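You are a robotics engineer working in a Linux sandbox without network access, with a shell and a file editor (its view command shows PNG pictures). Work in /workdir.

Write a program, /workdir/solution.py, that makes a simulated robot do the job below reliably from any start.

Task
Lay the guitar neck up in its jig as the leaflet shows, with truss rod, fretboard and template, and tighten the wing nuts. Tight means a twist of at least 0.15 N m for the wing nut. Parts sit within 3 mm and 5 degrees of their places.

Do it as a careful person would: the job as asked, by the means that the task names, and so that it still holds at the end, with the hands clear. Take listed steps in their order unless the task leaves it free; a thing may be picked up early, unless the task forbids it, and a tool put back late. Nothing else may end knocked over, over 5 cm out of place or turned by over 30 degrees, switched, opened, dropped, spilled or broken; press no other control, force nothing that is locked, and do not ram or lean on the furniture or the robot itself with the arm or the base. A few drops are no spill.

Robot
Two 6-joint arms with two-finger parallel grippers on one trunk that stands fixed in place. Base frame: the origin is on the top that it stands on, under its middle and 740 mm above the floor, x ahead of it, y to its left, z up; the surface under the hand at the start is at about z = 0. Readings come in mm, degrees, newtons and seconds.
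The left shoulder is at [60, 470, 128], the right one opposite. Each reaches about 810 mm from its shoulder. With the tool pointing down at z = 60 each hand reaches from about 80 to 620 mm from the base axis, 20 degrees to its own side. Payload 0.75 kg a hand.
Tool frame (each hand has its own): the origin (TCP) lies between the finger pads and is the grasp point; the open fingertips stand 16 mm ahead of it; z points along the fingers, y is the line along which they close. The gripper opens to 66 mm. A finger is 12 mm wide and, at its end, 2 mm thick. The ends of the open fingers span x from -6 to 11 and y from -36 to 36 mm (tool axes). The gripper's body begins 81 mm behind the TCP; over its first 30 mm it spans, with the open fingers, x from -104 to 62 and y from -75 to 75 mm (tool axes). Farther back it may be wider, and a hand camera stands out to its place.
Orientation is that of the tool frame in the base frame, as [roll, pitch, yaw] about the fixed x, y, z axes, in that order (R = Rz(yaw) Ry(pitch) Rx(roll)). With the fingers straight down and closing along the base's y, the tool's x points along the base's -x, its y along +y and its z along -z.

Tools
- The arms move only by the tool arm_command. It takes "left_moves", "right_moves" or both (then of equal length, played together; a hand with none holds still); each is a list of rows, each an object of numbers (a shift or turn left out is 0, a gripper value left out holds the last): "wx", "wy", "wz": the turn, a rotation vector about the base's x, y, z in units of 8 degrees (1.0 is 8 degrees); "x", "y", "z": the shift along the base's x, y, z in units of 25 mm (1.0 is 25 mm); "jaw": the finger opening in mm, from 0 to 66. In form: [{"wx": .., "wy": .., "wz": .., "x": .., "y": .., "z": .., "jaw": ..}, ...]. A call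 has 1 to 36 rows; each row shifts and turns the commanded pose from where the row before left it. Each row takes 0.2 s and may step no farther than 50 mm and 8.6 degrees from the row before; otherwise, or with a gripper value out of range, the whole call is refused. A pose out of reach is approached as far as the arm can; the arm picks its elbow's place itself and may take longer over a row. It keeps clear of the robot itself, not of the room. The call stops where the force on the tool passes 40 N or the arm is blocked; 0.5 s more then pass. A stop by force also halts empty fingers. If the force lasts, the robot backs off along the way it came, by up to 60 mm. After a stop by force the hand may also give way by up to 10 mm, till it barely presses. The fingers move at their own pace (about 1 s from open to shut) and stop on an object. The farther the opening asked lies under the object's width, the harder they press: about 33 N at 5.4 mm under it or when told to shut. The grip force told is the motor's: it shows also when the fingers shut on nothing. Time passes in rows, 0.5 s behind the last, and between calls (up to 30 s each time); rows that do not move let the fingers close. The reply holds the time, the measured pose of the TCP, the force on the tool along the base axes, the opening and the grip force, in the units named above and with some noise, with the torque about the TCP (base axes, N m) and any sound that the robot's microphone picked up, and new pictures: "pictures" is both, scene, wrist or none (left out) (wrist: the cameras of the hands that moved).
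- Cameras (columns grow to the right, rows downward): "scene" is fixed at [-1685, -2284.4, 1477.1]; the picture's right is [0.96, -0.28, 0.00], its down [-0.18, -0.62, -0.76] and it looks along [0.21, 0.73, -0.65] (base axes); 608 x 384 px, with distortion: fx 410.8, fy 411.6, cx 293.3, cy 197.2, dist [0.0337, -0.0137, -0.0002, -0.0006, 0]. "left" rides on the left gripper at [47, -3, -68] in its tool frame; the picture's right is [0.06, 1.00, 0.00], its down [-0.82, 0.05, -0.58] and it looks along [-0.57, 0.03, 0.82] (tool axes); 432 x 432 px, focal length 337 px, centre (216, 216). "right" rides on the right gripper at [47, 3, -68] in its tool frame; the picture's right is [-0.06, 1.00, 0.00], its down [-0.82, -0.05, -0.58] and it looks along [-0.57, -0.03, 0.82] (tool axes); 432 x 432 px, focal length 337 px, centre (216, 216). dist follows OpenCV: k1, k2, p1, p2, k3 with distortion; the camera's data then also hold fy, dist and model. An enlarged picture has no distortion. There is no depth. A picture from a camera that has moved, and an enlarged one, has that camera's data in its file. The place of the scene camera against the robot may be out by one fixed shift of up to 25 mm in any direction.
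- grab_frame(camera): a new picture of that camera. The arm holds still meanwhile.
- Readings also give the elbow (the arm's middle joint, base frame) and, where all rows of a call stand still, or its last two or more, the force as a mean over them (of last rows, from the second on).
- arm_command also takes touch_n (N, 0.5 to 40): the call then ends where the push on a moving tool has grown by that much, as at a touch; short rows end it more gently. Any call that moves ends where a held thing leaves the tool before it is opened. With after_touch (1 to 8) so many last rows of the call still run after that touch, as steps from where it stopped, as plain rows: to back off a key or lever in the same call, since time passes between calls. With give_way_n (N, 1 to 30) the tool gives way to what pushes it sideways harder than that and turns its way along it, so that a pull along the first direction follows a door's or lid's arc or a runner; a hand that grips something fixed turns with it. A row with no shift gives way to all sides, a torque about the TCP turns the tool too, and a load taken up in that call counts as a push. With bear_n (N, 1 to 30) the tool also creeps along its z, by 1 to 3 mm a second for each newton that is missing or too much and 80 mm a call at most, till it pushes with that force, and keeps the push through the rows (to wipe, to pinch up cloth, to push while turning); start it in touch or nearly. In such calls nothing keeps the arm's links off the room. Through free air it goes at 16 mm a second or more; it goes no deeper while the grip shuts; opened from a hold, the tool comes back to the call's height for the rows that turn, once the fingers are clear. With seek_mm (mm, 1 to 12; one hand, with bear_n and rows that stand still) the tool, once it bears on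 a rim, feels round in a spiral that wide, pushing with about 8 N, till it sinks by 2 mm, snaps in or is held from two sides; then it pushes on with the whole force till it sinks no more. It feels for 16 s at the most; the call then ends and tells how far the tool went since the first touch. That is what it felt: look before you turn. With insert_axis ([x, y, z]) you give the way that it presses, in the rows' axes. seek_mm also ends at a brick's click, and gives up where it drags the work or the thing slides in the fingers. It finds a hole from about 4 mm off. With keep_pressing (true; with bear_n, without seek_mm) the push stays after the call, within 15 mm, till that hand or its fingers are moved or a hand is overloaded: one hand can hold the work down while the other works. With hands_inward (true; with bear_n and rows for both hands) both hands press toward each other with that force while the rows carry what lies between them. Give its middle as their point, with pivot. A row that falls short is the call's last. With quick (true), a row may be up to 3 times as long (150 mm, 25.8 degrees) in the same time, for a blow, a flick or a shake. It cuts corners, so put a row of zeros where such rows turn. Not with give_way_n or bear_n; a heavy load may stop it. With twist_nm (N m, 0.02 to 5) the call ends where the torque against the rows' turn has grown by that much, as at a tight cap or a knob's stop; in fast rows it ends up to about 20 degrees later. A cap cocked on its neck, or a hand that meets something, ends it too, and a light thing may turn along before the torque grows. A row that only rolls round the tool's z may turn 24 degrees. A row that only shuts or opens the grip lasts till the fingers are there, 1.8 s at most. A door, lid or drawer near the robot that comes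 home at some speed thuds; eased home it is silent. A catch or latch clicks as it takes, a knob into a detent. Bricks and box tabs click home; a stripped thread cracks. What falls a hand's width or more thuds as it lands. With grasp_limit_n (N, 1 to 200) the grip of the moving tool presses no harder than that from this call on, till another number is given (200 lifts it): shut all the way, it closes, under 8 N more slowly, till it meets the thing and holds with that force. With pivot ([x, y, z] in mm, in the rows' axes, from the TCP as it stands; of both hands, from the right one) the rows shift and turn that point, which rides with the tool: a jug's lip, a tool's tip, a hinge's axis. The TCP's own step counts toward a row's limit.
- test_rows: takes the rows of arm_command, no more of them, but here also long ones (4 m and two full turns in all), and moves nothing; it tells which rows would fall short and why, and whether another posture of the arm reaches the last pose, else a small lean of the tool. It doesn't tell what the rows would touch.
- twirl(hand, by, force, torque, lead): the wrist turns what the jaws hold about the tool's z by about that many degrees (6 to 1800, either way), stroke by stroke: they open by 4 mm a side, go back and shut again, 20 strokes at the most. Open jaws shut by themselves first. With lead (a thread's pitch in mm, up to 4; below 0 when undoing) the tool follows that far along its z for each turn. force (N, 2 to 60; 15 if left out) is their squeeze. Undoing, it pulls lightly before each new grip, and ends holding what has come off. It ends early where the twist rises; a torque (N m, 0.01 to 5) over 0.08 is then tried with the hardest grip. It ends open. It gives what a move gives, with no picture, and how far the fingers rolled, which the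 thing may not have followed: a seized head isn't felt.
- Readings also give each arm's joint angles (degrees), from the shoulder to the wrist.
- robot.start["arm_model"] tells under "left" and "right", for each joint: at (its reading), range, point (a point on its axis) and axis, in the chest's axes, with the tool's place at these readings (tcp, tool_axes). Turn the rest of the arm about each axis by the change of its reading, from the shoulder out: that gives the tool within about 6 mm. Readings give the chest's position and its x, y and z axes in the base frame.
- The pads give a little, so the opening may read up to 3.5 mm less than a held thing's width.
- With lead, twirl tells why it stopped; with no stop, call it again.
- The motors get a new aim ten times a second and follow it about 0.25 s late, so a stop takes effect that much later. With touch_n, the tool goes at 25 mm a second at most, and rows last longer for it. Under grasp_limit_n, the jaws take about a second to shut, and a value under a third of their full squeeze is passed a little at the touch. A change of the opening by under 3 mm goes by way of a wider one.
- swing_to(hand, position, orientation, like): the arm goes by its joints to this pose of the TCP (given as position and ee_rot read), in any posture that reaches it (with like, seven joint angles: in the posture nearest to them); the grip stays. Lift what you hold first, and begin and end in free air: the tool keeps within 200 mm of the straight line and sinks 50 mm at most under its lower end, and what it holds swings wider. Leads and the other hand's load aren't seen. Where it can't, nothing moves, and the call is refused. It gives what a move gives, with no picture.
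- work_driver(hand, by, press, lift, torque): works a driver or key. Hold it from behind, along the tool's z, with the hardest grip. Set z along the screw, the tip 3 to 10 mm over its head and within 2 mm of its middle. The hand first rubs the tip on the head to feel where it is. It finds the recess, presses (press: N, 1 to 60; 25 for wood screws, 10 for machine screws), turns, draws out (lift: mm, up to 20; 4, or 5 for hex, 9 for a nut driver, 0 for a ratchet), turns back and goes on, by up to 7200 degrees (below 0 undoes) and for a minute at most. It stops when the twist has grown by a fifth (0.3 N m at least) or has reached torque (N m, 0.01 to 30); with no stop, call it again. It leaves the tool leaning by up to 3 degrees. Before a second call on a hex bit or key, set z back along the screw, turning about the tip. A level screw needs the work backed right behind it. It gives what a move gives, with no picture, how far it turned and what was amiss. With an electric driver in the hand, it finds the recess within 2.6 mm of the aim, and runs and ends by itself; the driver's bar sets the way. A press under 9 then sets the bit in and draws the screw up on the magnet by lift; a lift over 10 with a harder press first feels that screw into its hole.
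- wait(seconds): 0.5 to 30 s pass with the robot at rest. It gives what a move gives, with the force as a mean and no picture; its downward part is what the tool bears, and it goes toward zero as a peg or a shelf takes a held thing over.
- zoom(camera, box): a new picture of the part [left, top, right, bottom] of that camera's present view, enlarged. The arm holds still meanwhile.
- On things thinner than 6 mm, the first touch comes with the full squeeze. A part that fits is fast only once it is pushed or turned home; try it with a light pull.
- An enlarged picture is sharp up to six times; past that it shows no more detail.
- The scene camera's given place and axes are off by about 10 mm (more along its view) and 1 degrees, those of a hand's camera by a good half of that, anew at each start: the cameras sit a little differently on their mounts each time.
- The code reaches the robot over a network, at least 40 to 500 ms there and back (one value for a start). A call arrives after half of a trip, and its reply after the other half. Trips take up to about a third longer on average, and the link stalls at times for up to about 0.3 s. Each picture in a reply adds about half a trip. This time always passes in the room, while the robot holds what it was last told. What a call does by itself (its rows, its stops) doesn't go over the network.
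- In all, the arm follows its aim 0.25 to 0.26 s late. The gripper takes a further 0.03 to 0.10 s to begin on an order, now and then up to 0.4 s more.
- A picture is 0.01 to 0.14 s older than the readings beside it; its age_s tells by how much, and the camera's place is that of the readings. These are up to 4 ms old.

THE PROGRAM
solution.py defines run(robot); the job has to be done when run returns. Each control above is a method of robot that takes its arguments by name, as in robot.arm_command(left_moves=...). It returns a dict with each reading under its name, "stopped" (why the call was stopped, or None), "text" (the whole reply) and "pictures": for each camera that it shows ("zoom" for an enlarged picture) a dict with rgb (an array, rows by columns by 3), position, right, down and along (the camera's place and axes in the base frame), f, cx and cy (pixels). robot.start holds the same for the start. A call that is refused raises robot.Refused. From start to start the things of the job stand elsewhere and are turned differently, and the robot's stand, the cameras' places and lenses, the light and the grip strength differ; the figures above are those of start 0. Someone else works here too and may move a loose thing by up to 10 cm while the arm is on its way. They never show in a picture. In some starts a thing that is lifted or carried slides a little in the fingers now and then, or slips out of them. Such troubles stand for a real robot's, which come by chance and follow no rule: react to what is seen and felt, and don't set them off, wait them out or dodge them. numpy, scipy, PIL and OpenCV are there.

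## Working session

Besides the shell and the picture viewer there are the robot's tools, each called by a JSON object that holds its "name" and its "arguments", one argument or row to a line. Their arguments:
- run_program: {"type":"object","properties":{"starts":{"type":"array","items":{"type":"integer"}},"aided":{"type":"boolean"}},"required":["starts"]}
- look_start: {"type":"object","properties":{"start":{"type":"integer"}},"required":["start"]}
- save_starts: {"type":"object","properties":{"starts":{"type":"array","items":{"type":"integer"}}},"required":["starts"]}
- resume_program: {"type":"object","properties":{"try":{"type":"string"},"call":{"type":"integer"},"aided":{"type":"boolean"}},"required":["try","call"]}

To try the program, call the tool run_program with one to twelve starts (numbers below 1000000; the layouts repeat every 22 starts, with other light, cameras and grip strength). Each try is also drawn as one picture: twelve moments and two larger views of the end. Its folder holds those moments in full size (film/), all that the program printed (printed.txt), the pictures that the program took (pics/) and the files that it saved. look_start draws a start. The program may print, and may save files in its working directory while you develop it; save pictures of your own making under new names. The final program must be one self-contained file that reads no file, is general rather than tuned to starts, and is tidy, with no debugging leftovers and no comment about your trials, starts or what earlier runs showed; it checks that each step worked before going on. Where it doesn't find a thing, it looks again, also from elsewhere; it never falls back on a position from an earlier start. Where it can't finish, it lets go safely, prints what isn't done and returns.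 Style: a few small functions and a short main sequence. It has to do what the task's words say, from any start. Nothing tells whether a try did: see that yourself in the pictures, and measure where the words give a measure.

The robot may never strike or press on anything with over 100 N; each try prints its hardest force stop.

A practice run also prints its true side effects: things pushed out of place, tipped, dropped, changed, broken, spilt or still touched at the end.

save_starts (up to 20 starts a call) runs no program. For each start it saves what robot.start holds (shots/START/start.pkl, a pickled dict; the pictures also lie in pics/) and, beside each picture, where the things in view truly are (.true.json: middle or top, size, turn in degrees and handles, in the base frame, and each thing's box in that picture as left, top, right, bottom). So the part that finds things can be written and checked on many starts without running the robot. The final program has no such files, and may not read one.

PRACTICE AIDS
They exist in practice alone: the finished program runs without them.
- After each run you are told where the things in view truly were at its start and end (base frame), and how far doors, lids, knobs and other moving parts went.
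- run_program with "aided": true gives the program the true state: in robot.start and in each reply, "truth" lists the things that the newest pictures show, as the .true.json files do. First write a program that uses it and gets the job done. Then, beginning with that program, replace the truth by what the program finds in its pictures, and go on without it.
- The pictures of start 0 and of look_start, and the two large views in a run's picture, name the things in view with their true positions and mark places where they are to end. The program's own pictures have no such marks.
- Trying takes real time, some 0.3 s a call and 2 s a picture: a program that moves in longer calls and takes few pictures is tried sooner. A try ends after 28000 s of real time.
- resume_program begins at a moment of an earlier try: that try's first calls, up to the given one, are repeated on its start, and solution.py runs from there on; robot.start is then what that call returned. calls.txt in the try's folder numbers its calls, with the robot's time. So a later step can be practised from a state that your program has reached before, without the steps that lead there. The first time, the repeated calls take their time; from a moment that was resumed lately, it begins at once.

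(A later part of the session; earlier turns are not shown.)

View /workdir/pics/a.png

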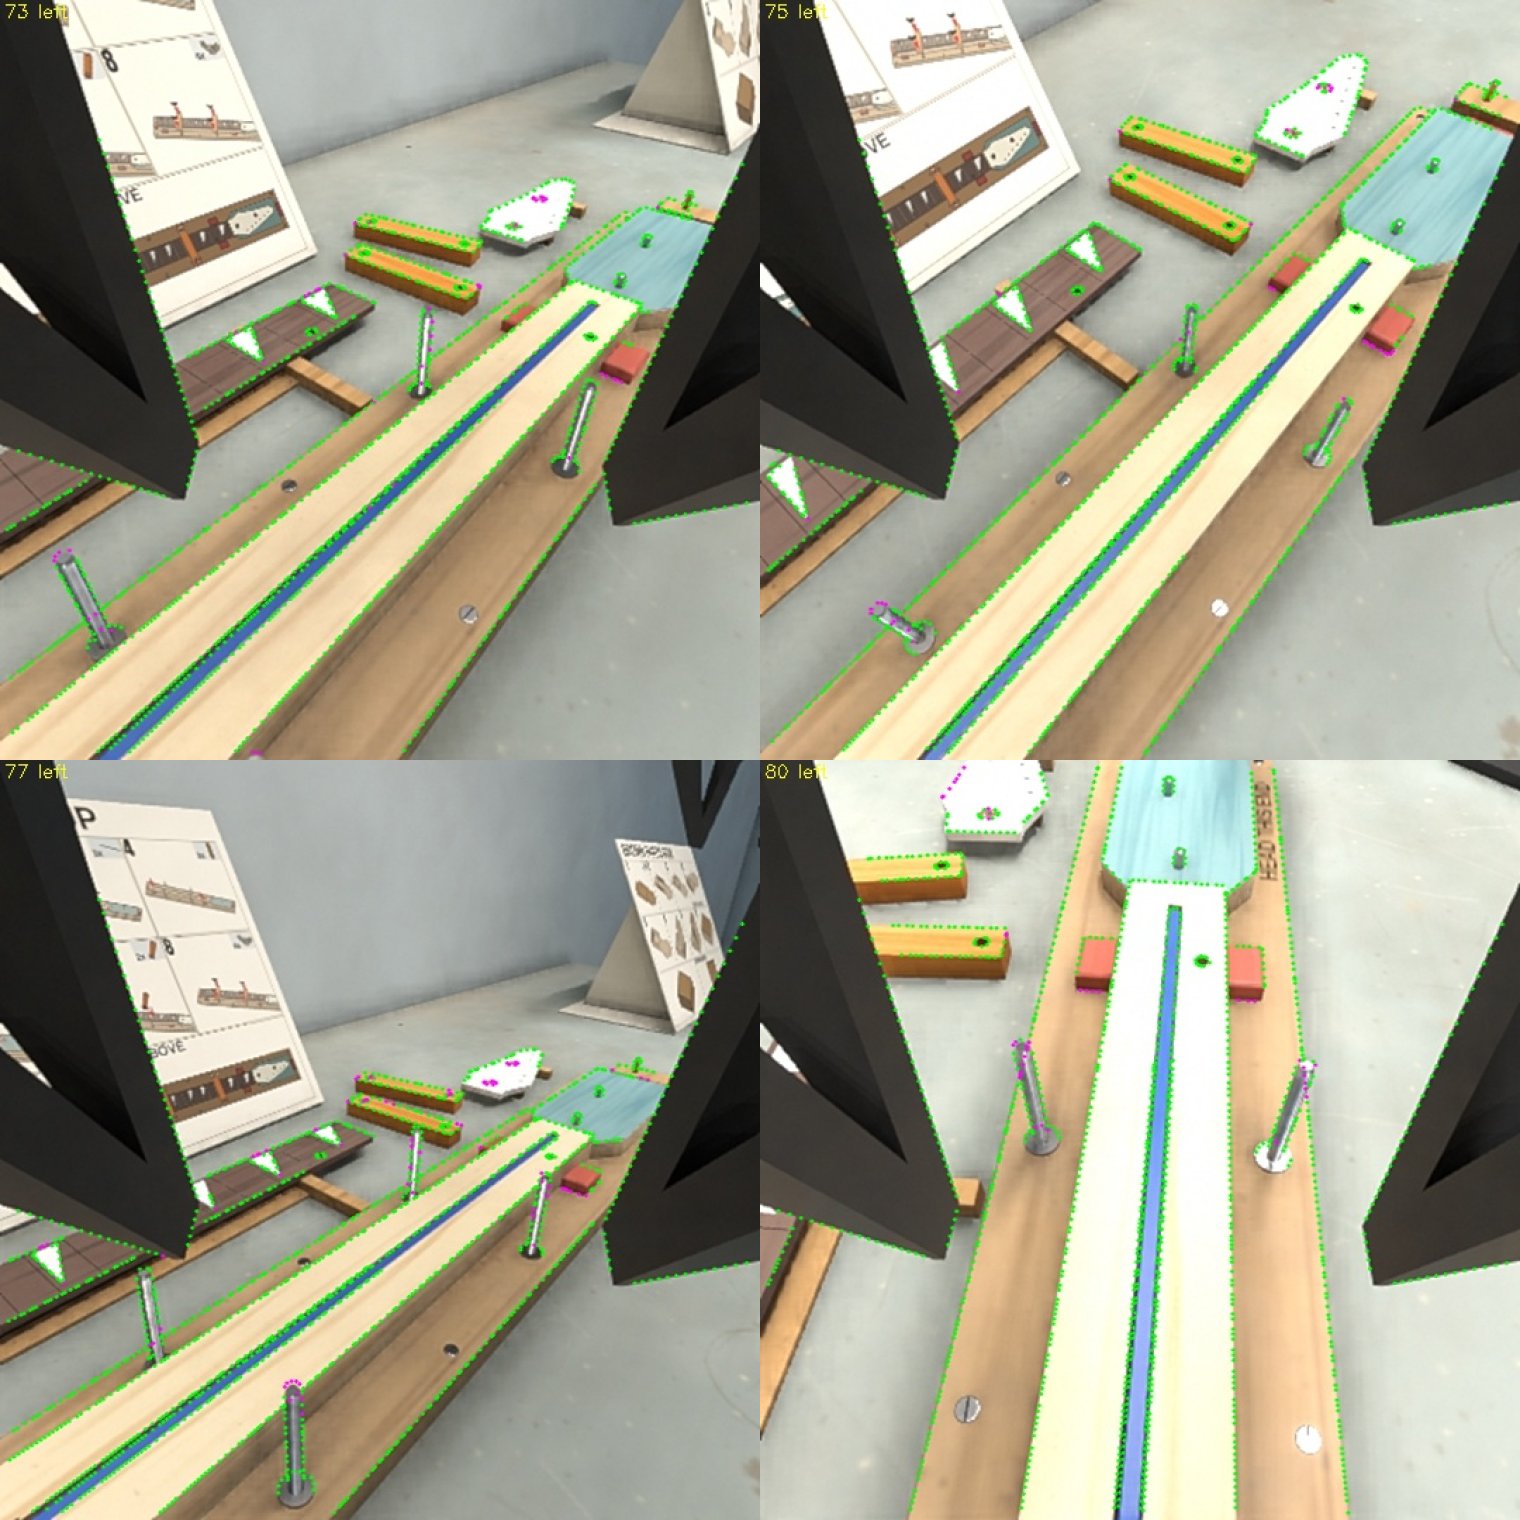

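```bash
cd /workdir; ls; wc -l src/*; cat build.sh; cat src/a_geometry.py src/b_shapes.py
```

```text
__pycache__
build.sh
dev
ed.py
lk.py
mont.py
ov.py
pics
runs
shots
solution.py
src
src_bak_013
src_bak_014
src_bak_017
start0
tab.py
  128 src/a_geometry.py
  233 src/b_shapes.py
  242 src/c_vision.py
  146 src/d_world.py
  228 src/e_arm.py
   91 src/f_find.py
  142 src/g_take.py
  198 src/h_place.py
   90 src/i_nuts.py
   77 src/j_main.py
 1575 total
#!/bin/bash
# usage: build.sh [extra dev files]
cd /workdir; python3 - "$@" <<'P'
import glob,sys
parts=[open(f).read().strip('\n') for f in sorted(glob.glob('src/[a-z]_*.py'))+sys.argv[1:]]
open('solution.py','w').write('\n\n\n'.join(parts)+'\n')
P
python3 -m py_compile solution.py && wc -l solution.py
"""Lays a guitar neck up in its jig.

The hand cameras match edge models of the parts. One Kalman filter holds the places of the parts, on the bench
or in a hand, together with the errors of the arms' readings and of the cameras' mounts. Lengths are in mm.
"""
import copy
from collections import namedtuple
from itertools import islice, product

import cv2
import numpy as np
from scipy.linalg import block_diag, eigvalsh
from scipy.spatial import ConvexHull
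from scipy.spatial.transform import Rotation

inv, norm = np.linalg.inv, np.linalg.norm
SIDE = {'left': 1, 'right': -1}
OTHER = {'left': 'right', 'right': 'left'}


class Trouble(Exception):
    """A step cannot be finished."""


# ---------------------------------------------------------------- poses and kinematics

def rot(axes, degrees):
    return Rotation.from_euler(axes, degrees, degrees=True).as_matrix()


def pose(position, turn=np.eye(3)):
    T = np.eye(4)
    T[:3, :3], T[:3, 3] = turn, position
    return T


def flat(x, y, z, yaw=0):
    return pose([x, y, z], rot('z', yaw))


def raised(T, height):
    return flat(0, 0, height) @ T


def yaw_of(T):
    return np.degrees(np.arctan2(T[1, 0], T[0, 0]))


def tilt_of(T):
    return np.degrees(np.arccos(np.clip(T[2, 2], -1, 1)))


def apply(T, points):
    return np.asarray(points, float) @ T[:3, :3].T + T[:3, 3]


def moved(T, twist):
    """T shifted by twist[:3] and turned about its own origin by the rotation vector twist[3:]."""
    return pose(T[:3, 3] + twist[:3], cv2.Rodrigues(np.array(twist[3:6], float))[0] @ T[:3, :3])


def twist_to(T, start):
    return np.r_[T[:3, 3] - start[:3, 3], Rotation.from_matrix(T[:3, :3] @ start[:3, :3].T).as_rotvec()]


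def lever(A, B):
    """Turns a twist about the origin of A into the same twist about the origin of B."""
    L = np.eye(6)
    L[:3, 3:] = np.cross(np.eye(3), B[:3, 3] - A[:3, 3]).T
    return L


def spread(shift, turn):
    """Standard deviations of a twist, from mm and degrees."""
    return np.r_[np.broadcast_to(shift, 3), np.radians(np.broadcast_to(turn, 3))]


DOWN = pose([0, 0, 0], np.diag([-1., 1, -1]))
JOINTS = [0, 1, 3, 4, 5, 6]


class Chain:
    """Kinematics of one arm, in degrees."""

    def __init__(self, start, hand):
        model, chest = start['arm_model'][hand], np.array(start['chest position'])
        self.home, self.limits, self.points, axes = (np.array(model[key], float)[JOINTS]
                                                     for key in ('at', 'range', 'point', 'axis'))
        self.points += chest
        self.axes = axes / norm(axes, axis=1, keepdims=True)
        self.tool = pose(model['tcp'] + chest, Rotation.from_matrix(np.transpose(model['tool_axes'])).as_matrix())

    def forward(self, q):
        """The tool's pose and its twist per degree of each joint."""
        T, axes, points = np.eye(4), [], []
        for axis, point, angle in zip(self.axes, self.points, np.radians(q - self.home)):
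            axes.append(T[:3, :3] @ axis)
            points.append(apply(T, point))
            R = cv2.Rodrigues(axis * angle)[0]
            T = T @ pose(point - R @ point, R)
        T = T @ self.tool
        return T, np.radians(np.hstack([np.cross(axes, T[:3, 3] - points), axes]).T)

    def guess(self, T):
        q = np.r_[self.home[0], 15, 90, 0, 75, 0]
        now, then = (X[:3, 3] - 200 * X[:3, 2] - self.points[0] for X in (self.tool, T))
        q[0] += np.degrees(np.arctan2(np.cross(now, then) @ self.axes[0], now[:2] @ then[:2]))
        F, J = self.forward(q)
        q[5] = yaw_of(inv(F) @ T) * np.sign(J[3:, 5] @ F[:3, 2])
        return q

    def inverse(self, T, seed=None):
        """Joint angles for a pose, and by how many mm they miss it."""
        q = self.guess(T) if seed is None else np.array(seed, float)
        weights = np.r_[1, 1, 1, 200, 200, 200]
        for _ in range(30):
            F, J = self.forward(q)
            miss, J = twist_to(T, F) * weights, J * weights[:, None]
            if norm(miss) < .01:
                break
            step = np.linalg.solve(J.T @ J + .01 * np.eye(6), J.T @ miss)
            q += step * min(1, 20 / abs(step).max())
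            q[:5] = np.clip(q[:5], *self.limits[:5].T)
        if seed is None:
            q[5] = (q[5] + 180) % 360 - 180
        return q, norm(miss)


# ---------------------------------------------------------------- what the parts look like

# Mean and spread of log(red / green), log(blue / green) and log brightness, all against the bench.
COLOURS = dict(
    bench=([0, 0, 0], [.04, .04, .25]), wood=([.2, -.2, 0], [.035, .045, .25]),
    pine=([.255, -.31, -.05], [.035, .055, .25]), maple=([.13, -.13, .33], [.04, .05, .17]),
    red=([.62, -.05, -.15], [.17, .08, .3]), teal=([-.2, .06, .08], [.06, .04, .25]),
    blue=([-.35, .58, -.28], [.13, .17, .3]), brown=([.22, -.05, -.45], [.06, .05, .22]),
    white=([.04, .04, .42], [.04, .04, .17]), orange=([.44, -.65, -.1], [.07, .14, .3]),
    brass=([.3, -.95, -.3], [.17, .45, .7]), steel=([0, .03, 0], [.08, .12, .8]),
    black=([.03, .03, -1.5], [.1, .12, .45]))
COLOUR = {name: k for k, name in enumerate(COLOURS)}
COLOUR_MEAN, COLOUR_SPREAD = np.float32(list(COLOURS.values())).transpose(1, 0, 2)
METALS = [COLOUR['steel'], COLOUR['brass']]
RIM, CREASE, HOLE, ROUND = range(4)


def rectangle(x, y, length, width):
    return [(x + i * length / 2, y + j * width / 2) for i, j in ((-1, -1), (1, -1), (1, 1), (-1, 1))]


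def circle(x, y, radius, corners=16):
    return [(x + radius * np.cos(a), y + radius * np.sin(a)) for a in np.arange(corners) * 2 * np.pi / corners]


class Shape:
    """Edge points, coloured spots and convex solids of a part. Its origin lies in its underside."""

    def __init__(self):
        self.edges = np.zeros((0, 14))    # point, outward, tangent, way to the opposite edge, colour, kind
        self.spots = np.zeros((0, 5))     # point, colour, weight (below 0: must not have that colour)
        self.solids = []

    def line(self, a, b, outward, colour, kind=RIM, depth=(0, 0, 0)):
        a, b = np.array(a, float), np.array(b, float)
        count = max(1, int(norm(b - a) / 1.5 - .77))
        rest = np.r_[outward, (b - a) / norm(b - a), depth, COLOUR[colour], kind]
        rows = np.c_[np.linspace(a, b, count + 2)[1:-1], np.tile(rest, (count, 1))]
        self.edges = np.vstack([self.edges, rows])

    def outline(self, corners, z, colour, kind=RIM, depth=0, skip=(), frame=np.eye(3)):
        corners = np.c_[corners, np.full(len(corners), z)] @ frame.T
        for k, (a, b) in enumerate(zip(corners, np.roll(corners, -1, 0))):
            if k not in skip:
                outward = np.cross(b - a, frame[:, 2]) / norm(b - a) * (-1 if kind == HOLE else 1)
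                self.line(a, b, outward, colour, kind, frame[:, 2] * depth)

    def solid(self, corners, low, high, frame=np.eye(3)):
        self.hull(np.array([(*corner, z) for corner in corners for z in (low, high)]) @ frame.T)

    def hull(self, points):
        self.solids.append(np.unique(ConvexHull(points).equations.round(5), axis=0))

    def slab(self, corners, low, high, colour, skip=()):
        """A flat piece that is told by its upper edges."""
        self.outline(corners, high, colour, CREASE, low - high, skip)

    def lump(self, corners, low, high, colour, skip=(), frame=np.eye(3)):
        """A piece that is told by its silhouette."""
        self.outline(corners, high, colour, RIM, low - high, skip, frame)
        self.outline(corners, low, colour, RIM, high - low, skip, frame)
        self.solid(corners, low, high, frame)

    def cylinder(self, a, b, radius, colour):
        for side in (radius, -radius):
            self.line(a, b, (0, 0, 0), colour, ROUND, (side, 0, 0))

    def paint(self, points, colour, weight=1):
        self.spots = np.vstack([self.spots, [(*point, COLOUR[colour], weight) for point in points]])

    def paint_rims(self, colour, count, inside=3, outside=6, weight=1):
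        """Spots just inside and outside the upper edges of that colour."""
        rows = self.edges[(self.edges[:, 12] == COLOUR[colour]) & (self.edges[:, 13] < HOLE) & (self.edges[:, 11] <= 0)]
        rows = rows[np.linspace(0, len(rows) - 1, count).astype(int)]
        self.paint(rows[:, :3] - inside * rows[:, 3:6], colour, weight)
        self.paint(rows[:, :3] + outside * rows[:, 3:6], colour, -.7 * weight)


JIG_TOP, NECK_THICK, HEAD_THICK, BOARD_THICK, BAR_THICK, BLOCK_THICK, REST_TOP = 17.8, 21.8, 15.8, 6, 16, 18, 12
STUD_TOP, PIN_LENGTH = 74.5, 26
STUDS = [(-205, 46), (-205, -46), (-5, 46), (-5, -46)]
PIN_HOLES = [(-302.5, 16), (82.5, -14)]
PEGS = [(165.5, 0), (243.5, 10)]
NECK_X, BOARD_X, TEMPLATE_X = 2.4, -93, 229.5
INLAYS = [(199, 222, 19, -14.9), (131.35, 151.7, 19.6, -15.6), (71.1, 89.6, 20.4, -17.2), (17.6, 34, 20.9, -17.7),
          (-30.2, -15.5, 21.4, -18.2), (-92.2, -79.9, 21.9, -18.6), (-144.4, -134, 22.4, -19.5),
          (-174.3, -165.25, 22.6, -19), (-201.1, -193, 22.9, -19.4)]
TEMPLATE = [(-86, -23), (-74, -23.7), (-40, -35.8), (24, -18.6), (78.5, -1.2), (86.2, 10.6), (72, 23), (22, 24.8),
            (-28, 30.7), (-46, 34.2), (-64, 26.2), (-86, 23.2)]
WING = [(7, 2), (12, 5), (17, 13.5), (16.5, 18), (11.5, 18), (5, 10)]
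HUB = (7.1, 9.9, 3.1)


def jig_shape():
    s = Shape()
    s.slab(rectangle(0, 0, 699.8, 124.4), 0, JIG_TOP - .8, 'wood')
    s.solid(rectangle(0, 0, 699.8, 124.4), 0, JIG_TOP)
    stops = [(338.5, 0, 15.6, 40), (-335.9, 0, 19.8, 40)]
    stops += [(x, y * side, 30, width) for x, y, width in ((-290.1, 37.3, 15.5), (100, 35.4, 18.8)) for side in (1, -1)]
    for stop in stops:
        s.lump(rectangle(*stop), JIG_TOP, JIG_TOP + 8.3, 'red')
    for x, y in STUDS:
        s.cylinder((x, y, JIG_TOP + 6), (x, y, STUD_TOP - 2), 3, 'steel')
        s.outline(circle(x, y, 2.8, 10), STUD_TOP - .6, 'steel', depth=-9)
        s.outline(circle(x, y, 7), JIG_TOP + 2, 'steel', depth=-2)
    s.paint_rims('wood', 70)
    s.paint_rims('red', 30, 5, 7, 2)
    return s


def neck_shape():
    s = Shape()
    shaft = [(-327.5, -28.9), (142.5, -24.45), (142.5, 24.45), (-327.5, 28.9)]
    head = [(142.5, -24.45), (167.4, -42), (327.5, -42), (327.5, 42), (167.4, 42), (142.5, 24.45)]
    s.slab(shaft, 0, NECK_THICK, 'maple')
    s.slab(head, 0, HEAD_THICK, 'teal', skip=[5])
    s.solid(shaft, 0, NECK_THICK)
    s.solid(head, 0, HEAD_THICK)
    slot = [(-309.2, 5.3), (-282.1, 5.3), (-282.1, 3.65), (123.5, 3.65)]
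    s.outline([(x, -y) for x, y in slot] + slot[::-1], NECK_THICK, 'maple', HOLE)
    for x, y in PIN_HOLES:
        s.outline(circle(x, y, 3.33), NECK_THICK, 'maple', HOLE)
    for x, y in PEGS:
        s.cylinder((x, y, HEAD_THICK + 1), (x, y, 25), 3, 'steel')
        s.outline(circle(x, y, 3, 10), 25, 'steel', depth=-9)
    s.paint_rims('maple', 50, 5)
    s.paint_rims('teal', 30, 5)
    return s


def rod_shape():
    s = Shape()
    s.lump(rectangle(12, 0, 404, 5.6), 0, 8.6, 'blue', skip=[3])
    s.cylinder((-213, 0, 4.5), (-191, 0, 4.5), 4.4, 'brass')
    s.outline(circle(0, 4.5, 4.4), -214, 'brass', depth=24, frame=rot('xz', [90, 90]))
    s.paint_rims('blue', 60, 2.8, 9)
    s.paint([(x, 0, 8.6) for x in (-209, -202, -195)], 'bench', -5)
    s.paint([(x, 0, 8.6) for x in (-209, -202, -195, 220, 226)], 'blue', -3)
    s.paint([(x, 0, 8.6) for x in (-220, -226, 220, 226)], 'bench', 2)
    return s


def board_shape():
    s = Shape()
    corners = [(-232.5, -27), (232.5, -22.5), (232.5, 22.5), (-232.5, 27)]
    s.slab(corners, 0, BOARD_THICK, 'brown')
    s.solid(corners, 0, BOARD_THICK)
    for x, y in PIN_HOLES:
        s.outline(circle(x - BOARD_X, y, 3.32), BOARD_THICK, 'brown', HOLE)
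    for start, end, base, tip in INLAYS:
        s.outline([(start, tip), (end, base), (start, base)], BOARD_THICK, 'white')
        s.paint([(start + (end - start) / 3, y, BOARD_THICK) for y in (7, 14)], 'white', 2)
    s.paint_rims('brown', 60)
    return s


def template_shape():
    s = Shape()
    s.slab(TEMPLATE, 0, BOARD_THICK, 'white')
    s.solid(TEMPLATE, 0, BOARD_THICK)
    for x, y in ((-64, 0), (14, 10)):
        s.outline(circle(x, y, 6.4), BOARD_THICK, 'red')
        s.paint([(*p, BOARD_THICK) for p in circle(x, y, 4.7, 4)], 'red', 2)
    s.paint_rims('white', 50)
    return s


def bar_shape():
    s = Shape()
    s.slab(rectangle(0, 0, 24, 116), 0, BAR_THICK, 'orange')
    s.solid(rectangle(0, 0, 24, 116), 0, BAR_THICK)
    for y in (46, -46):
        s.outline(circle(0, y, 3.83), BAR_THICK, 'orange', HOLE)
    s.paint_rims('orange', 40, 4, 12)
    return s


def block_shape():
    s = Shape()
    s.slab(rectangle(0, 0, 32, 90), 0, BLOCK_THICK, 'pine')
    s.solid(rectangle(0, 0, 32, 90), 0, BLOCK_THICK)
    s.paint_rims('pine', 40, 4, 12)
    return s


def pin_shape():
    s = Shape()
    s.cylinder((0, 0, 1.5), (0, 0, PIN_LENGTH - 1.5), 3, 'brass')
    for z, depth in ((PIN_LENGTH - .9, -20), (.9, 20)):
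        s.outline(circle(0, 0, 2.8, 24), z, 'brass', depth=depth)
    s.solid(circle(0, 0, 2.8, 8), .5, PIN_LENGTH - .5)
    s.paint([(0, 0, z) for z in range(12, 26, 2)], 'brass')
    s.paint([(*p, z) for p in circle(0, 0, 8, 6) for z in (14, 24)], 'brass', -.4)
    return s


def nut_shape():
    s = Shape()
    radius, height, bore = HUB
    s.lump(circle(0, 0, radius), 0, height, 'steel')
    s.outline(circle(0, 0, bore), height, 'steel', HOLE)
    for yaw in (0, 180):
        s.lump(WING, -1.75, 1.75, 'steel', skip=[len(WING) - 1], frame=rot('xz', [90, yaw]))
    s.paint([(0, 0, height - 1)], 'black', 5)
    s.paint([(*p, height) for p in circle(0, 0, 5.5, 6)], 'steel', .5)
    s.paint([(x * side, 0, z) for x, z in ((10, 10), (13, 13), (14.5, 17)) for side in (1, -1)], 'steel')
    s.paint([(x, y * side, 8) for x, y in ((-14, 13), (0, 17), (14, 13)) for side in (1, -1)], 'steel', -1)
    s.paint([(26 * side, 0, 14) for side in (1, -1)], 'steel', -1)
    s.paint([(*p, 0) for p in circle(0, 0, 28, 8)], 'bench', .4)
    return s


def finger_shape(opening):
    """Both fingers in the tool's frame, with the edges that the hand's camera sees."""
    s = Shape()
    for side in (1, -1):
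        ridge_tip, ridge, tip_near, tip_far, far, root = (np.array([x, (y + opening / 2) * side, z]) for x, y, z in (
            (7.4, 2.2, 17), (14.75, 17.5, -19), (6.45, 0, 17), (-2.35, 0, 17), (-19, 4.6, -29), (20, 6, -45)))
        s.line(ridge_tip, ridge, (0, 0, 1), 'black')
        s.line(tip_far, tip_near, (0, -side, 0), 'black')
        s.line(far, tip_far, (0, -side, 0), 'black')
        s.hull([ridge_tip, 2 * ridge - ridge_tip, tip_near, tip_far, 1.4 * far - .4 * tip_far, root])
    return s


SHAPES = dict(jig=jig_shape(), neck=neck_shape(), rod=rod_shape(), board=board_shape(), template=template_shape(),
              bar=bar_shape(), block=block_shape(), pin=pin_shape(), nut=nut_shape())


def kind_of(part):
    return part.split()[0]
```

```bash
cd /workdir; cat src/c_vision.py src/d_world.py
```

```text
# ---------------------------------------------------------------- matching shapes to pictures

def log_colours(rgb):
    logs = np.log(np.float32(rgb) + 4)
    return np.dstack([logs[..., 0] - logs[..., 1], logs[..., 2] - logs[..., 1], logs.mean(-1)])


def bench_colour(images):
    """The commonest near-grey colour."""
    pixels = np.vstack([log_colours(cv2.blur(rgb, (3, 3))).reshape(-1, 3) for rgb in images])
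    pixels = pixels[(pixels[:, 2] > 4.3) & (pixels[:, 2] < 5.45)]
    counts = cv2.GaussianBlur(np.histogram2d(*pixels[:, :2].T, bins=60, range=[[-.3, .3]] * 2)[0], (0, 0), 2)[:38]
    peak = np.array(np.unravel_index(counts.argmax(), counts.shape)) / 100 - .295
    return np.float32(np.median(pixels[abs(pixels[:, :2] - peak).max(1) < .05], 0))


def misfit(seen, colours):
    """Squared distance of pixels from these colours; where the picture is burnt out the hue counts less."""
    slack = COLOUR_SPREAD[colours] + seen[..., 3:] * np.float32([.1, .03, .05])
    return (((seen[..., :3] - COLOUR_MEAN[colours]) / slack) ** 2).sum(-1)


class Picture:
    """A hand camera's picture, with the state of the arm that took it."""

    def __init__(self, data, hand, joints, opening, bench):
        self.hand, self.joints, self.fingers = hand, joints, finger_shape(opening)
        self.f, self.centre, self.size = data['f'], np.array([data['cx'], data['cy']]), len(data['rgb'])
        rgb = cv2.GaussianBlur(np.float32(data['rgb']), (0, 0), .6)
        self.colours = np.dstack([log_colours(rgb) - bench, np.clip(rgb.max(-1) / 10 - 24.2, 0, 1)])
        grey = (abs(self.colours[..., :2]).max(-1) < .04) & (abs(self.colours[..., 2]) < .5)
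        if grey.mean() > .05:
            self.colours[..., 2] -= .7 * np.median(self.colours[grey, 2])
        self.maps = {}

    def project(self, points):
        return points[..., :2] / np.maximum(points[..., 2:], 1) * self.f + self.centre

    def slopes(self, points, origin):
        """Pixels by which points move, per twist about origin."""
        shift = np.dstack([np.tile(np.eye(2), (len(points), 1, 1)), -points[:, :2] / points[:, 2:]])
        shift *= self.f / points[:, 2:, None]
        return np.dstack([shift, np.cross((points - origin)[:, None], shift)])

    def classes(self):
        """Per pixel, how much it looks like each material. Steel is told by grey detail, black by a dark dot."""
        likely = np.exp(-misfit(self.colours[..., None, :], slice(None)) / 2) / COLOUR_SPREAD.prod(1)
        likely[..., COLOUR['steel']] /= 10
        shares = likely / (likely.sum(-1, keepdims=True) + .05)
        for alike in ([COLOUR['wood'], COLOUR['pine']], [COLOUR['white'], COLOUR['maple']]):
            shares[..., alike] = shares[..., alike].sum(-1, keepdims=True)
        light = np.ascontiguousarray(self.colours[..., 2])
        detail = light - (cv2.medianBlur(np.uint8(np.clip(light * 50 + 150, 0, 255)), 41) / 50 - 3)
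        grey = np.exp(-(norm(cv2.blur(self.colours[..., :2], (5, 5)), axis=-1) / .14) ** 4)
        shares[..., COLOUR['steel']] = grey * np.clip(cv2.blur(abs(detail), (3, 3)) / .15 - .3, 0, 1)
        filled = cv2.morphologyEx(light, cv2.MORPH_CLOSE, cv2.getStructuringElement(cv2.MORPH_ELLIPSE, (17, 17)))
        shares[..., COLOUR['black']] = np.clip((filled - light) / .5 - .4, 0, 1)
        robot = cv2.morphologyEx(np.uint8(light < -.8), cv2.MORPH_OPEN, np.ones((19, 19), np.uint8))
        return np.float32((shares - .3) * (cv2.dilate(robot, np.ones((9, 9), np.uint8)) == 0)[..., None])

    def likeness(self, pixels, colours, blur=0):
        """How much the pixels look like these colours: from -0.3 to 0.7, and 0 where they cannot be seen."""
        if not self.maps:
            self.maps[0] = np.pad(self.classes(), ((1, 1), (1, 1), (0, 0)))
        if blur not in self.maps:
            self.maps = {0: self.maps[0], blur: cv2.blur(self.maps[0], (blur, blur), borderType=cv2.BORDER_REPLICATE)}
        cells = np.clip(pixels + 1, 0, self.size + 1).astype(int)
        return self.maps[blur][cells[..., 1], cells[..., 0], colours]


def hidden(points, solids):
    """Which points, in the camera's frame, lie behind a solid."""
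    ends = points * (1 - 4 / norm(points, axis=1, keepdims=True))
    behind = np.zeros(len(points), bool)
    for planes in solids:
        rate = ends @ planes[:, :3].T + 1e-9
        cut = -planes[:, 3] / rate
        behind |= np.where(rate < 0, cut, 0).max(1) < np.where(rate > 0, cut, 1).min(1).clip(None, 1)
    return behind


def visible_edges(picture, shape, T, solids):
    """The shape's edge points that show when it lies at T in the camera's frame, some 4 px apart."""
    rows = shape.edges
    point, (outward, tangent, depth) = apply(T, rows[:, :3]), (rows[:, k:k + 3] @ T[:3, :3].T for k in (3, 6, 9))
    kind, colour = rows[:, 13], rows[:, 12].astype(int)
    curved = kind == ROUND
    across = np.cross(tangent[curved], point[curved])
    outward[curved] = across / norm(across, axis=1, keepdims=True) * rows[curved, 9:10]
    point[curved] += outward[curved]
    pixel = picture.project(point)
    normal = (picture.project(point + tangent / 10) - pixel)[:, ::-1] * [1, -1]
    normal *= np.sign(((picture.project(point + outward / 10) - pixel) * normal).sum(1))[:, None]
    normal /= norm(normal, axis=1, keepdims=True) + 1e-9
    flank = ((picture.project(point + depth) - pixel) * normal).sum(1)
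    shows = (flank < .7) | curved | (kind == CREASE) & (flank > 3.5)
    k = np.flatnonzero(shows & (point[:, 2] > 20) & (abs(pixel - picture.size / 2) < picture.size / 2 - 4).all(1))
    cell = np.c_[pixel[k] // 4, (np.arctan2(*normal[k].T) * 2 / np.pi + .3) % 4 // 1] @ [1, 500, 250000]
    k = k[np.unique(cell, return_index=True)[1]]
    k = k[~hidden(point[k], solids)]
    darker = (kind == CREASE) & (flank > 1) | (kind == HOLE)
    return pixel[k], normal[k], picture.slopes(point[k], T[:3, 3]), colour[k], darker[k]


def find_edges(picture, pixel, normal, colour, darker, reach):
    """Along each normal: how well each step of colour suits the edge, and how far out it lies."""
    steps = np.arange(-reach - 3, reach + 3.01, .5)
    grid = pixel[:, None] + normal[:, None] * steps[:, None] - .5
    along = (normal[:, ::-1] * [1, -1])[:, None]
    seen = sum(cv2.remap(picture.colours, *np.float32(grid + along * k).transpose(2, 0, 1), cv2.INTER_LINEAR,
                         borderMode=cv2.BORDER_REPLICATE) for k in (-1, 0, 1)) / 3

    def at(values, shift):
        return values[:, 6 + shift:len(steps) - 6 + shift]

    strange, seen = misfit(seen, colour[:, None]), seen[..., :3]
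    rgb = np.exp(seen @ np.float32([[2, -1, -1], [-1, -1, 2], [3, 3, 3]]) / 3)
    slope = norm(at(rgb, 1) - at(rgb, -1), axis=-1)
    before, after = np.roll(slope, 1, 1), np.roll(slope, -1, 1)
    contrast = norm((at(seen, 3) - at(seen, -3)) * [2, 2, 1], axis=-1)
    leaves = np.where(darker[:, None], at(seen, 4)[..., 2] < at(seen, -4)[..., 2] - .08,
                      (at(strange, 4) > at(strange, -4) + 1.5) | np.isin(colour, METALS)[:, None])
    merit = ((slope >= before) & (slope > after) & leaves) * np.clip(contrast / .3 - .3, 0, 1)
    merit /= 1 + (np.minimum(at(strange, -4), at(strange, -6)) / 12) ** 3
    merit[:, [0, -1]] = 0
    fraction = (before - after) / 4 / np.minimum(before - 2 * slope + after, -1e-6)
    return merit, steps[6:-6] + np.clip(fraction, -.3, .3), at(seen, 0)[..., 2].max(1) < -.95


def rough_fit(picture, shape, T, prior, solids, blur):
    """The twist, drawn from the prior, that best puts the shape's spots on their colours."""
    points = apply(T, shape.spots[:, :3])
    shows = (points[:, 2] > 30) & ~hidden(points, solids)
    shows &= (abs(picture.project(points) - picture.size / 2) < .6 * picture.size).all(1)
    points, colours, weights = points[shows], shape.spots[shows, 3].astype(int), shape.spots[shows, 4]
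    pixel, slopes = picture.project(points), picture.slopes(points, T[:3, 3])
    mean, cov, random = np.zeros(6), prior, np.random.default_rng(0)
    for blur in [b for b in (25, 17, 11, 7) if b <= blur] + [5, 5, 5]:
        tries = random.multivariate_normal(mean, cov, 1500, check_valid='ignore')
        score = picture.likeness(pixel + np.tensordot(tries, slopes, (1, 2)), colours, blur) @ weights
        best = tries[np.argsort((tries @ inv(prior) * tries).sum(1) / 4 - score)[:50]]
        mean, cov = best.mean(0), np.cov(best.T) * 1.5
    return mean


def fit(picture, shape, T, prior, solids):
    """Fits a shape expected at T. Gives the information on its twist (matrix and vector) and the share of the edges
    that agree, taken in the direction where it is least; None if too little of the shape should show."""
    slopes = visible_edges(picture, shape, T, solids)[2]
    if len(slopes) < 12:
        return None
    doubt = np.sqrt(np.percentile((slopes @ prior * slopes).sum(2).max(1), 80))
    twist, reach = np.zeros(7), np.clip(2.5 * doubt + 2, 4, 44)
    if doubt > 6 and len(shape.spots):
        twist[:6], reach = rough_fit(picture, shape, T, prior, solids, doubt * 1.5), 12
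    stiffness = block_diag(inv(prior), 6)       # the seventh unknown is by how many px all edges seem to swell
    for reach in np.geomspace(reach, 3, 2 + int(np.log2(reach / 3))).round():
        pixel, normal, both_ways, colour, darker = visible_edges(picture, shape, moved(T, twist), solids)
        if len(pixel) < 12:
            return None
        merit, offset, covered = find_edges(picture, pixel, normal, colour, darker, reach)
        slopes, rows = np.c_[np.einsum('ni,nij->nj', normal, both_ways), ~darker], np.arange(len(pixel))
        offset += (slopes[:, :6] @ twist[:6])[:, None]
        for width in np.geomspace(reach / 1.5, reach / 4, 4):
            weight = merit / (1 + ((offset - (slopes @ twist)[:, None]) / width) ** 2) ** 2
            pick = weight.argmax(1)
            matrix, vector = (slopes.T * weight[rows, pick]) @ slopes, slopes.T @ (weight * offset)[rows, pick]
            twist = np.linalg.solve(matrix + stiffness, vector)
    agree = (merit[rows, pick] > .15) & (abs(offset[rows, pick] - slopes @ twist) < 1.5)
    if (agree | ~covered).sum() < 12:
        return None
    floor = 2 * np.einsum('nij,nik->jk', both_ways, both_ways) / len(pixel) + 1e-3 * np.eye(6)
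    share = eigvalsh(*(slopes[k, :6].T @ slopes[k, :6] + floor for k in (agree, agree | ~covered)))[0]
    share = min(share, agree.mean() * 2)
    swell = matrix[:6, 6] / (matrix[6, 6] + stiffness[6, 6])
    return matrix[:6, :6] - np.outer(swell, matrix[6, :6]), vector[:6] - swell * vector[6], share


def sweep(picture, shape, T, prior, yaws, solids):
    """Tries a small shape at each of these turns about its z and at every likely shift across the view. Gives the best
    share of its edges that lie on steps of brightness, with that shift in pixels and that turn."""
    slopes = picture.slopes(T[None, :3, 3], T[:3, 3])[0]
    doubt = slopes @ prior @ slopes.T + np.eye(2)
    span = int(min(3.5 * np.sqrt(doubt.diagonal().max()), 14 * picture.f / T[2, 3]))
    shifts = np.dstack(np.meshgrid(*[np.arange(-span, span + 1)] * 2))
    light = np.ascontiguousarray(picture.colours[..., 2])
    steps = abs(np.dstack([cv2.Sobel(light, -1, 1, 0), cv2.Sobel(light, -1, 0, 1)]) @ np.float32(circle(0, 0, 1)[:8]).T)
    steps = cv2.blur(np.clip((steps - 2 * np.roll(steps, 4, -1)) / .3 - .3, 0, 1), (3, 3))
    steps, best = np.pad(steps.transpose(2, 0, 1), ((0, 0), (span, span), (span, span))), (0, None, None)
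    for yaw in yaws:
        pixel, normal = visible_edges(picture, shape, T @ flat(0, 0, 0, yaw), solids)[:2]
        directions = np.int32(np.round(np.arctan2(normal[:, 1], normal[:, 0]) * 8 / np.pi)) % 8
        score = -(shifts @ inv(doubt) * shifts).sum(2) / 250
        for (u, v), direction in zip(np.int32(pixel), directions):
            score += steps[direction, v:v + len(score), u:u + len(score)] / max(len(pixel), 30)
        if score.max() > best[0]:
            best = score.max(), shifts.reshape(-1, 2)[score.argmax()], yaw
    return best


def mosaic(views, grid, layers, blur):
    """For each (height, colour), a map over the grid of x and y of how well it suits the sharpest picture."""
    maps, best = {layer: np.zeros(grid.shape[:2], np.float32) for layer in layers}, np.zeros(grid.shape[:2])
    for picture, camera in views:
        for k, (z, colour) in enumerate(layers):
            points = apply(inv(camera), np.dstack([grid, np.full(best.shape, z)]))
            pixels = picture.project(points)
            if k == 0:
                sharpness = picture.f * (camera[2, 3] - z) / norm(points, axis=-1) ** 3
                better = (sharpness > best) & (points[..., 2] > 30) & (picture.likeness(pixels, 0) != 0)
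                best[better] = sharpness[better]
            maps[z, colour][better] = picture.likeness(pixels[better], int(colour), blur)
    return maps


def search(views, shape, height, area):
    """Where in the area (low x, low y, high x, high y) a shape may lie level at that height: a list of (score, pose),
    best first. A full match scores about 1."""
    spots, weights = shape.spots, shape.spots[:, 4] / (np.where(shape.spots[:, 4] > 0, .7, -.3) @ shape.spots[:, 4])
    radius = norm(spots[:, :2], axis=1).max()
    cell = np.clip(radius / 30, 1.5, 3.5)
    margin = int(radius / cell) + 2
    xs, ys = (np.arange(area[k] - margin * cell, area[k + 2] + margin * cell, cell) for k in (0, 1))
    layers = [(round(height + z), colour) for z, colour in spots[:, 2:4]]
    maps = mosaic(views, np.dstack(np.meshgrid(xs, ys, indexing='ij')), sorted(set(layers)), 3)
    rows, columns = len(xs) - 2 * margin, len(ys) - 2 * margin
    best, best_yaw = np.full((rows, columns), -1.), np.zeros((rows, columns))
    for yaw in np.arange(0, 360, min(12, 130 * cell / radius)):
        score = np.zeros((rows, columns), np.float32)
        cells = np.int32(np.round(spots[:, :2] @ rot('z', yaw)[:2, :2].T / cell)) + margin
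        for (i, j), layer, weight in zip(cells, layers, weights):
            cv2.scaleAdd(maps[layer][i:i + rows, j:j + columns], weight, score, score)
        best_yaw[score > best] = yaw
        best = np.maximum(best, score)
    found, apart = [], int(22 / cell)
    while len(found) < 10 and best.max() > 0:
        i, j = np.unravel_index(best.argmax(), best.shape)
        found.append((best[i, j], flat(xs[i + margin], ys[j + margin], height, best_yaw[i, j])))
        best[max(i - apart, 0):i + apart, max(j - apart, 0):j + apart] = 0
    return found


# ---------------------------------------------------------------- where things are

OFFSET_SPREAD = np.array([.6, 1.5, 2.5, 1.5, 2, 3])      # degrees between the joints and their readings
PLAY_SPREAD = np.array([.06, .1, .15, .15, .2, .15])     # the part of that which changes with posture and load
GOOD = .35                                               # share of edges that makes a match


def given_mount(hand):
    return pose([47, -2.8 * SIDE[hand], -68], rot('xyz', [-35.07, 0, 90 - 3.41 * SIDE[hand]]))


class World:
    """A tree of frames (bench, hands, cameras, parts) with one covariance over all their errors."""

    def __init__(self, chains, joints):
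        self.chains, self.joints = chains, joints
        self.value, self.parent, self.slot, self.cov = {}, {}, {}, np.zeros((0, 0))
        self.empty_spots, self.homes = [], {}       # where a search went wrong; the places each part was taken from
        for hand in SIDE:
            self.put((hand, 'offset'), np.zeros(6), OFFSET_SPREAD)
            self.put((hand, 'play'), np.zeros(6), PLAY_SPREAD)
            self.put((hand, 'camera'), given_mount(hand), spread(5, .6), hand)

    def put(self, name, value, deviations, parent=None):
        """Enters a thing, or forgets what was known of it."""
        if name not in self.slot:
            self.slot[name] = slice(len(self.cov), len(self.cov) + 6)
            self.cov = np.pad(self.cov, (0, 6))
        self.value[name], self.parent[name] = value, parent
        self.cov[self.slot[name]] = self.cov[:, self.slot[name]] = 0
        self.loosen(name, deviations)

    def loosen(self, name, deviations, axes=np.eye(3)):
        axes = block_diag(axes, axes)
        self.cov[self.slot[name], self.slot[name]] += axes * np.square(deviations) @ axes.T

    def snapshot(self):
        return copy.deepcopy((self.value, self.parent, self.slot, self.cov, self.joints))

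    def restore(self, snapshot):
        self.value, self.parent, self.slot, self.cov, self.joints = snapshot

    def parts(self):
        return [name for name in self.value if isinstance(name, str)]

    def offsets(self, hand):
        return self.value[hand, 'offset'] + self.value[hand, 'play']

    def follow(self, hand, joints):
        """Takes new joint readings; the farther the arm went, the less of its play is still known."""
        keep, slot = np.exp(-norm(joints - self.joints[hand]) / 40 - .01), self.slot[hand, 'play']
        self.joints[hand] = joints
        self.value[hand, 'play'] *= keep
        self.cov[slot] *= keep
        self.cov[:, slot] *= keep
        self.loosen((hand, 'play'), PLAY_SPREAD * np.sqrt(1 - keep ** 2))

    def frame(self, name):
        """A thing's pose in the base frame, and its twist per error of the state."""
        slopes = np.zeros((6, len(self.cov)))
        if name is None:
            return np.eye(4), slopes
        if name in SIDE:
            T, J = self.chains[name].forward(self.joints[name] + self.offsets(name))
            slopes[:, self.slot[name, 'offset']] = slopes[:, self.slot[name, 'play']] = J
            return T, slopes
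        base, slopes = self.frame(self.parent[name])
        T = base @ self.value[name]
        slopes = lever(base, T) @ slopes
        slopes[:, self.slot[name]] += block_diag(base[:3, :3], base[:3, :3])
        return T, slopes

    def relative(self, name, to):
        (T, slopes), (base, base_slopes) = self.frame(name), self.frame(to)
        return inv(base) @ T, block_diag(base[:3, :3], base[:3, :3]).T @ (slopes - lever(base, T) @ base_slopes)

    def __getitem__(self, name):
        return self.frame(name)[0]

    def attach(self, name, parent):
        """From now on the thing moves with that parent."""
        self.value[name], slopes = self.relative(name, parent)
        self.parent[name], change = parent, np.eye(len(self.cov))
        change[self.slot[name]] = slopes
        self.cov = change @ self.cov @ change.T

    def learn(self, slopes, matrix, vector):
        gain = self.cov @ slopes.T @ inv(matrix @ slopes @ self.cov @ slopes.T + np.eye(len(matrix)))
        step = gain @ vector
        self.cov -= gain @ matrix @ slopes @ self.cov
        self.cov = (self.cov + self.cov.T) / 2
        for name, value in self.value.items():
            self.value[name] = moved(value, step[self.slot[name]]) if value.ndim == 2 else value + step[self.slot[name]]

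    def assume(self, name, to, T, deviations):
        """Takes it as known that a thing lies at T against another."""
        now, slopes = self.relative(name, to)
        self.learn(slopes, np.diag(deviations ** -2.), twist_to(T, now) / deviations ** 2)

    def solids(self, picture, part):
        """All that can hide a part's edges, as planes in the camera's frame; other things count a little larger."""
        camera = self[picture.hand, 'camera']
        things = [(SHAPES[kind_of(name)], name) for name in self.parts()] + [(picture.fingers, picture.hand)]
        growth = {name: 2.5 for name in self.parts() if self.parent[name] == part} | {part: -.3, self.parent[part]: -.8}
        views = [(shape, inv(self[name]) @ camera, growth.get(name, .8)) for shape, name in things]
        return [planes @ view - [0, 0, 0, grow] for shape, view, grow in views for planes in shape.solids]

    def match(self, picture, name, shape, solids):
        """Learns from a shape in a picture. Gives the share of its edges found, or None if too few should show."""
        T, slopes = self.relative(name, (picture.hand, 'camera'))
        noise = np.diag(spread(.12, .04) ** 2)
        result = fit(picture, shape, T, slopes @ self.cov @ slopes.T + noise, solids)
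        if result is None:
            return None
        matrix, vector, share = result
        if share > GOOD:
            damping = inv(np.eye(6) + matrix @ noise)
            self.learn(slopes, damping @ matrix, damping @ vector)
        return share

    def see(self, picture, parts=None):
        """Learns from the parts in a picture but for the nuts, the large and well-known ones first."""
        self.follow(picture.hand, picture.joints)
        parts = parts or [part for part in self.parts() if kind_of(part) != 'nut']
        parts = sorted(parts, key=lambda part: list(SHAPES).index(kind_of(part)))
        return {part: self.match(picture, part, SHAPES[kind_of(part)], self.solids(picture, part)) for part in parts}

    def see_nut(self, picture, nut, doubt):
        """Learns where a nut is and how it is turned, upright or in the fingers. Tells whether it shows."""
        self.see(picture)
        before, held = self.snapshot(), self.parent[nut] in SIDE
        self.loosen(nut, doubt)
        T, slopes = self.relative(nut, (picture.hand, 'camera'))
        prior = slopes @ self.cov @ slopes.T + np.diag(spread(0 if held else 3, 0) ** 2)
        yaws = range(-24, 25, 3) if held else range(-88, 90, 4)
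        score, shift, yaw = sweep(picture, SHAPES['nut'], T, prior, yaws, self.solids(picture, nut))
        if score > GOOD:
            self.learn(picture.slopes(apply(T, [(0, 0, 10)]), T[:3, 3])[0] @ slopes, np.eye(2), shift)
            self.value[nut] = self.value[nut] @ flat(0, 0, 0, yaw)
        else:
            self.restore(before)
        return score > GOOD

    def camera_of(self, picture):
        tool = self.chains[picture.hand].forward(picture.joints + self.value[picture.hand, 'offset'])[0]
        return tool @ self.value[picture.hand, 'camera']
```

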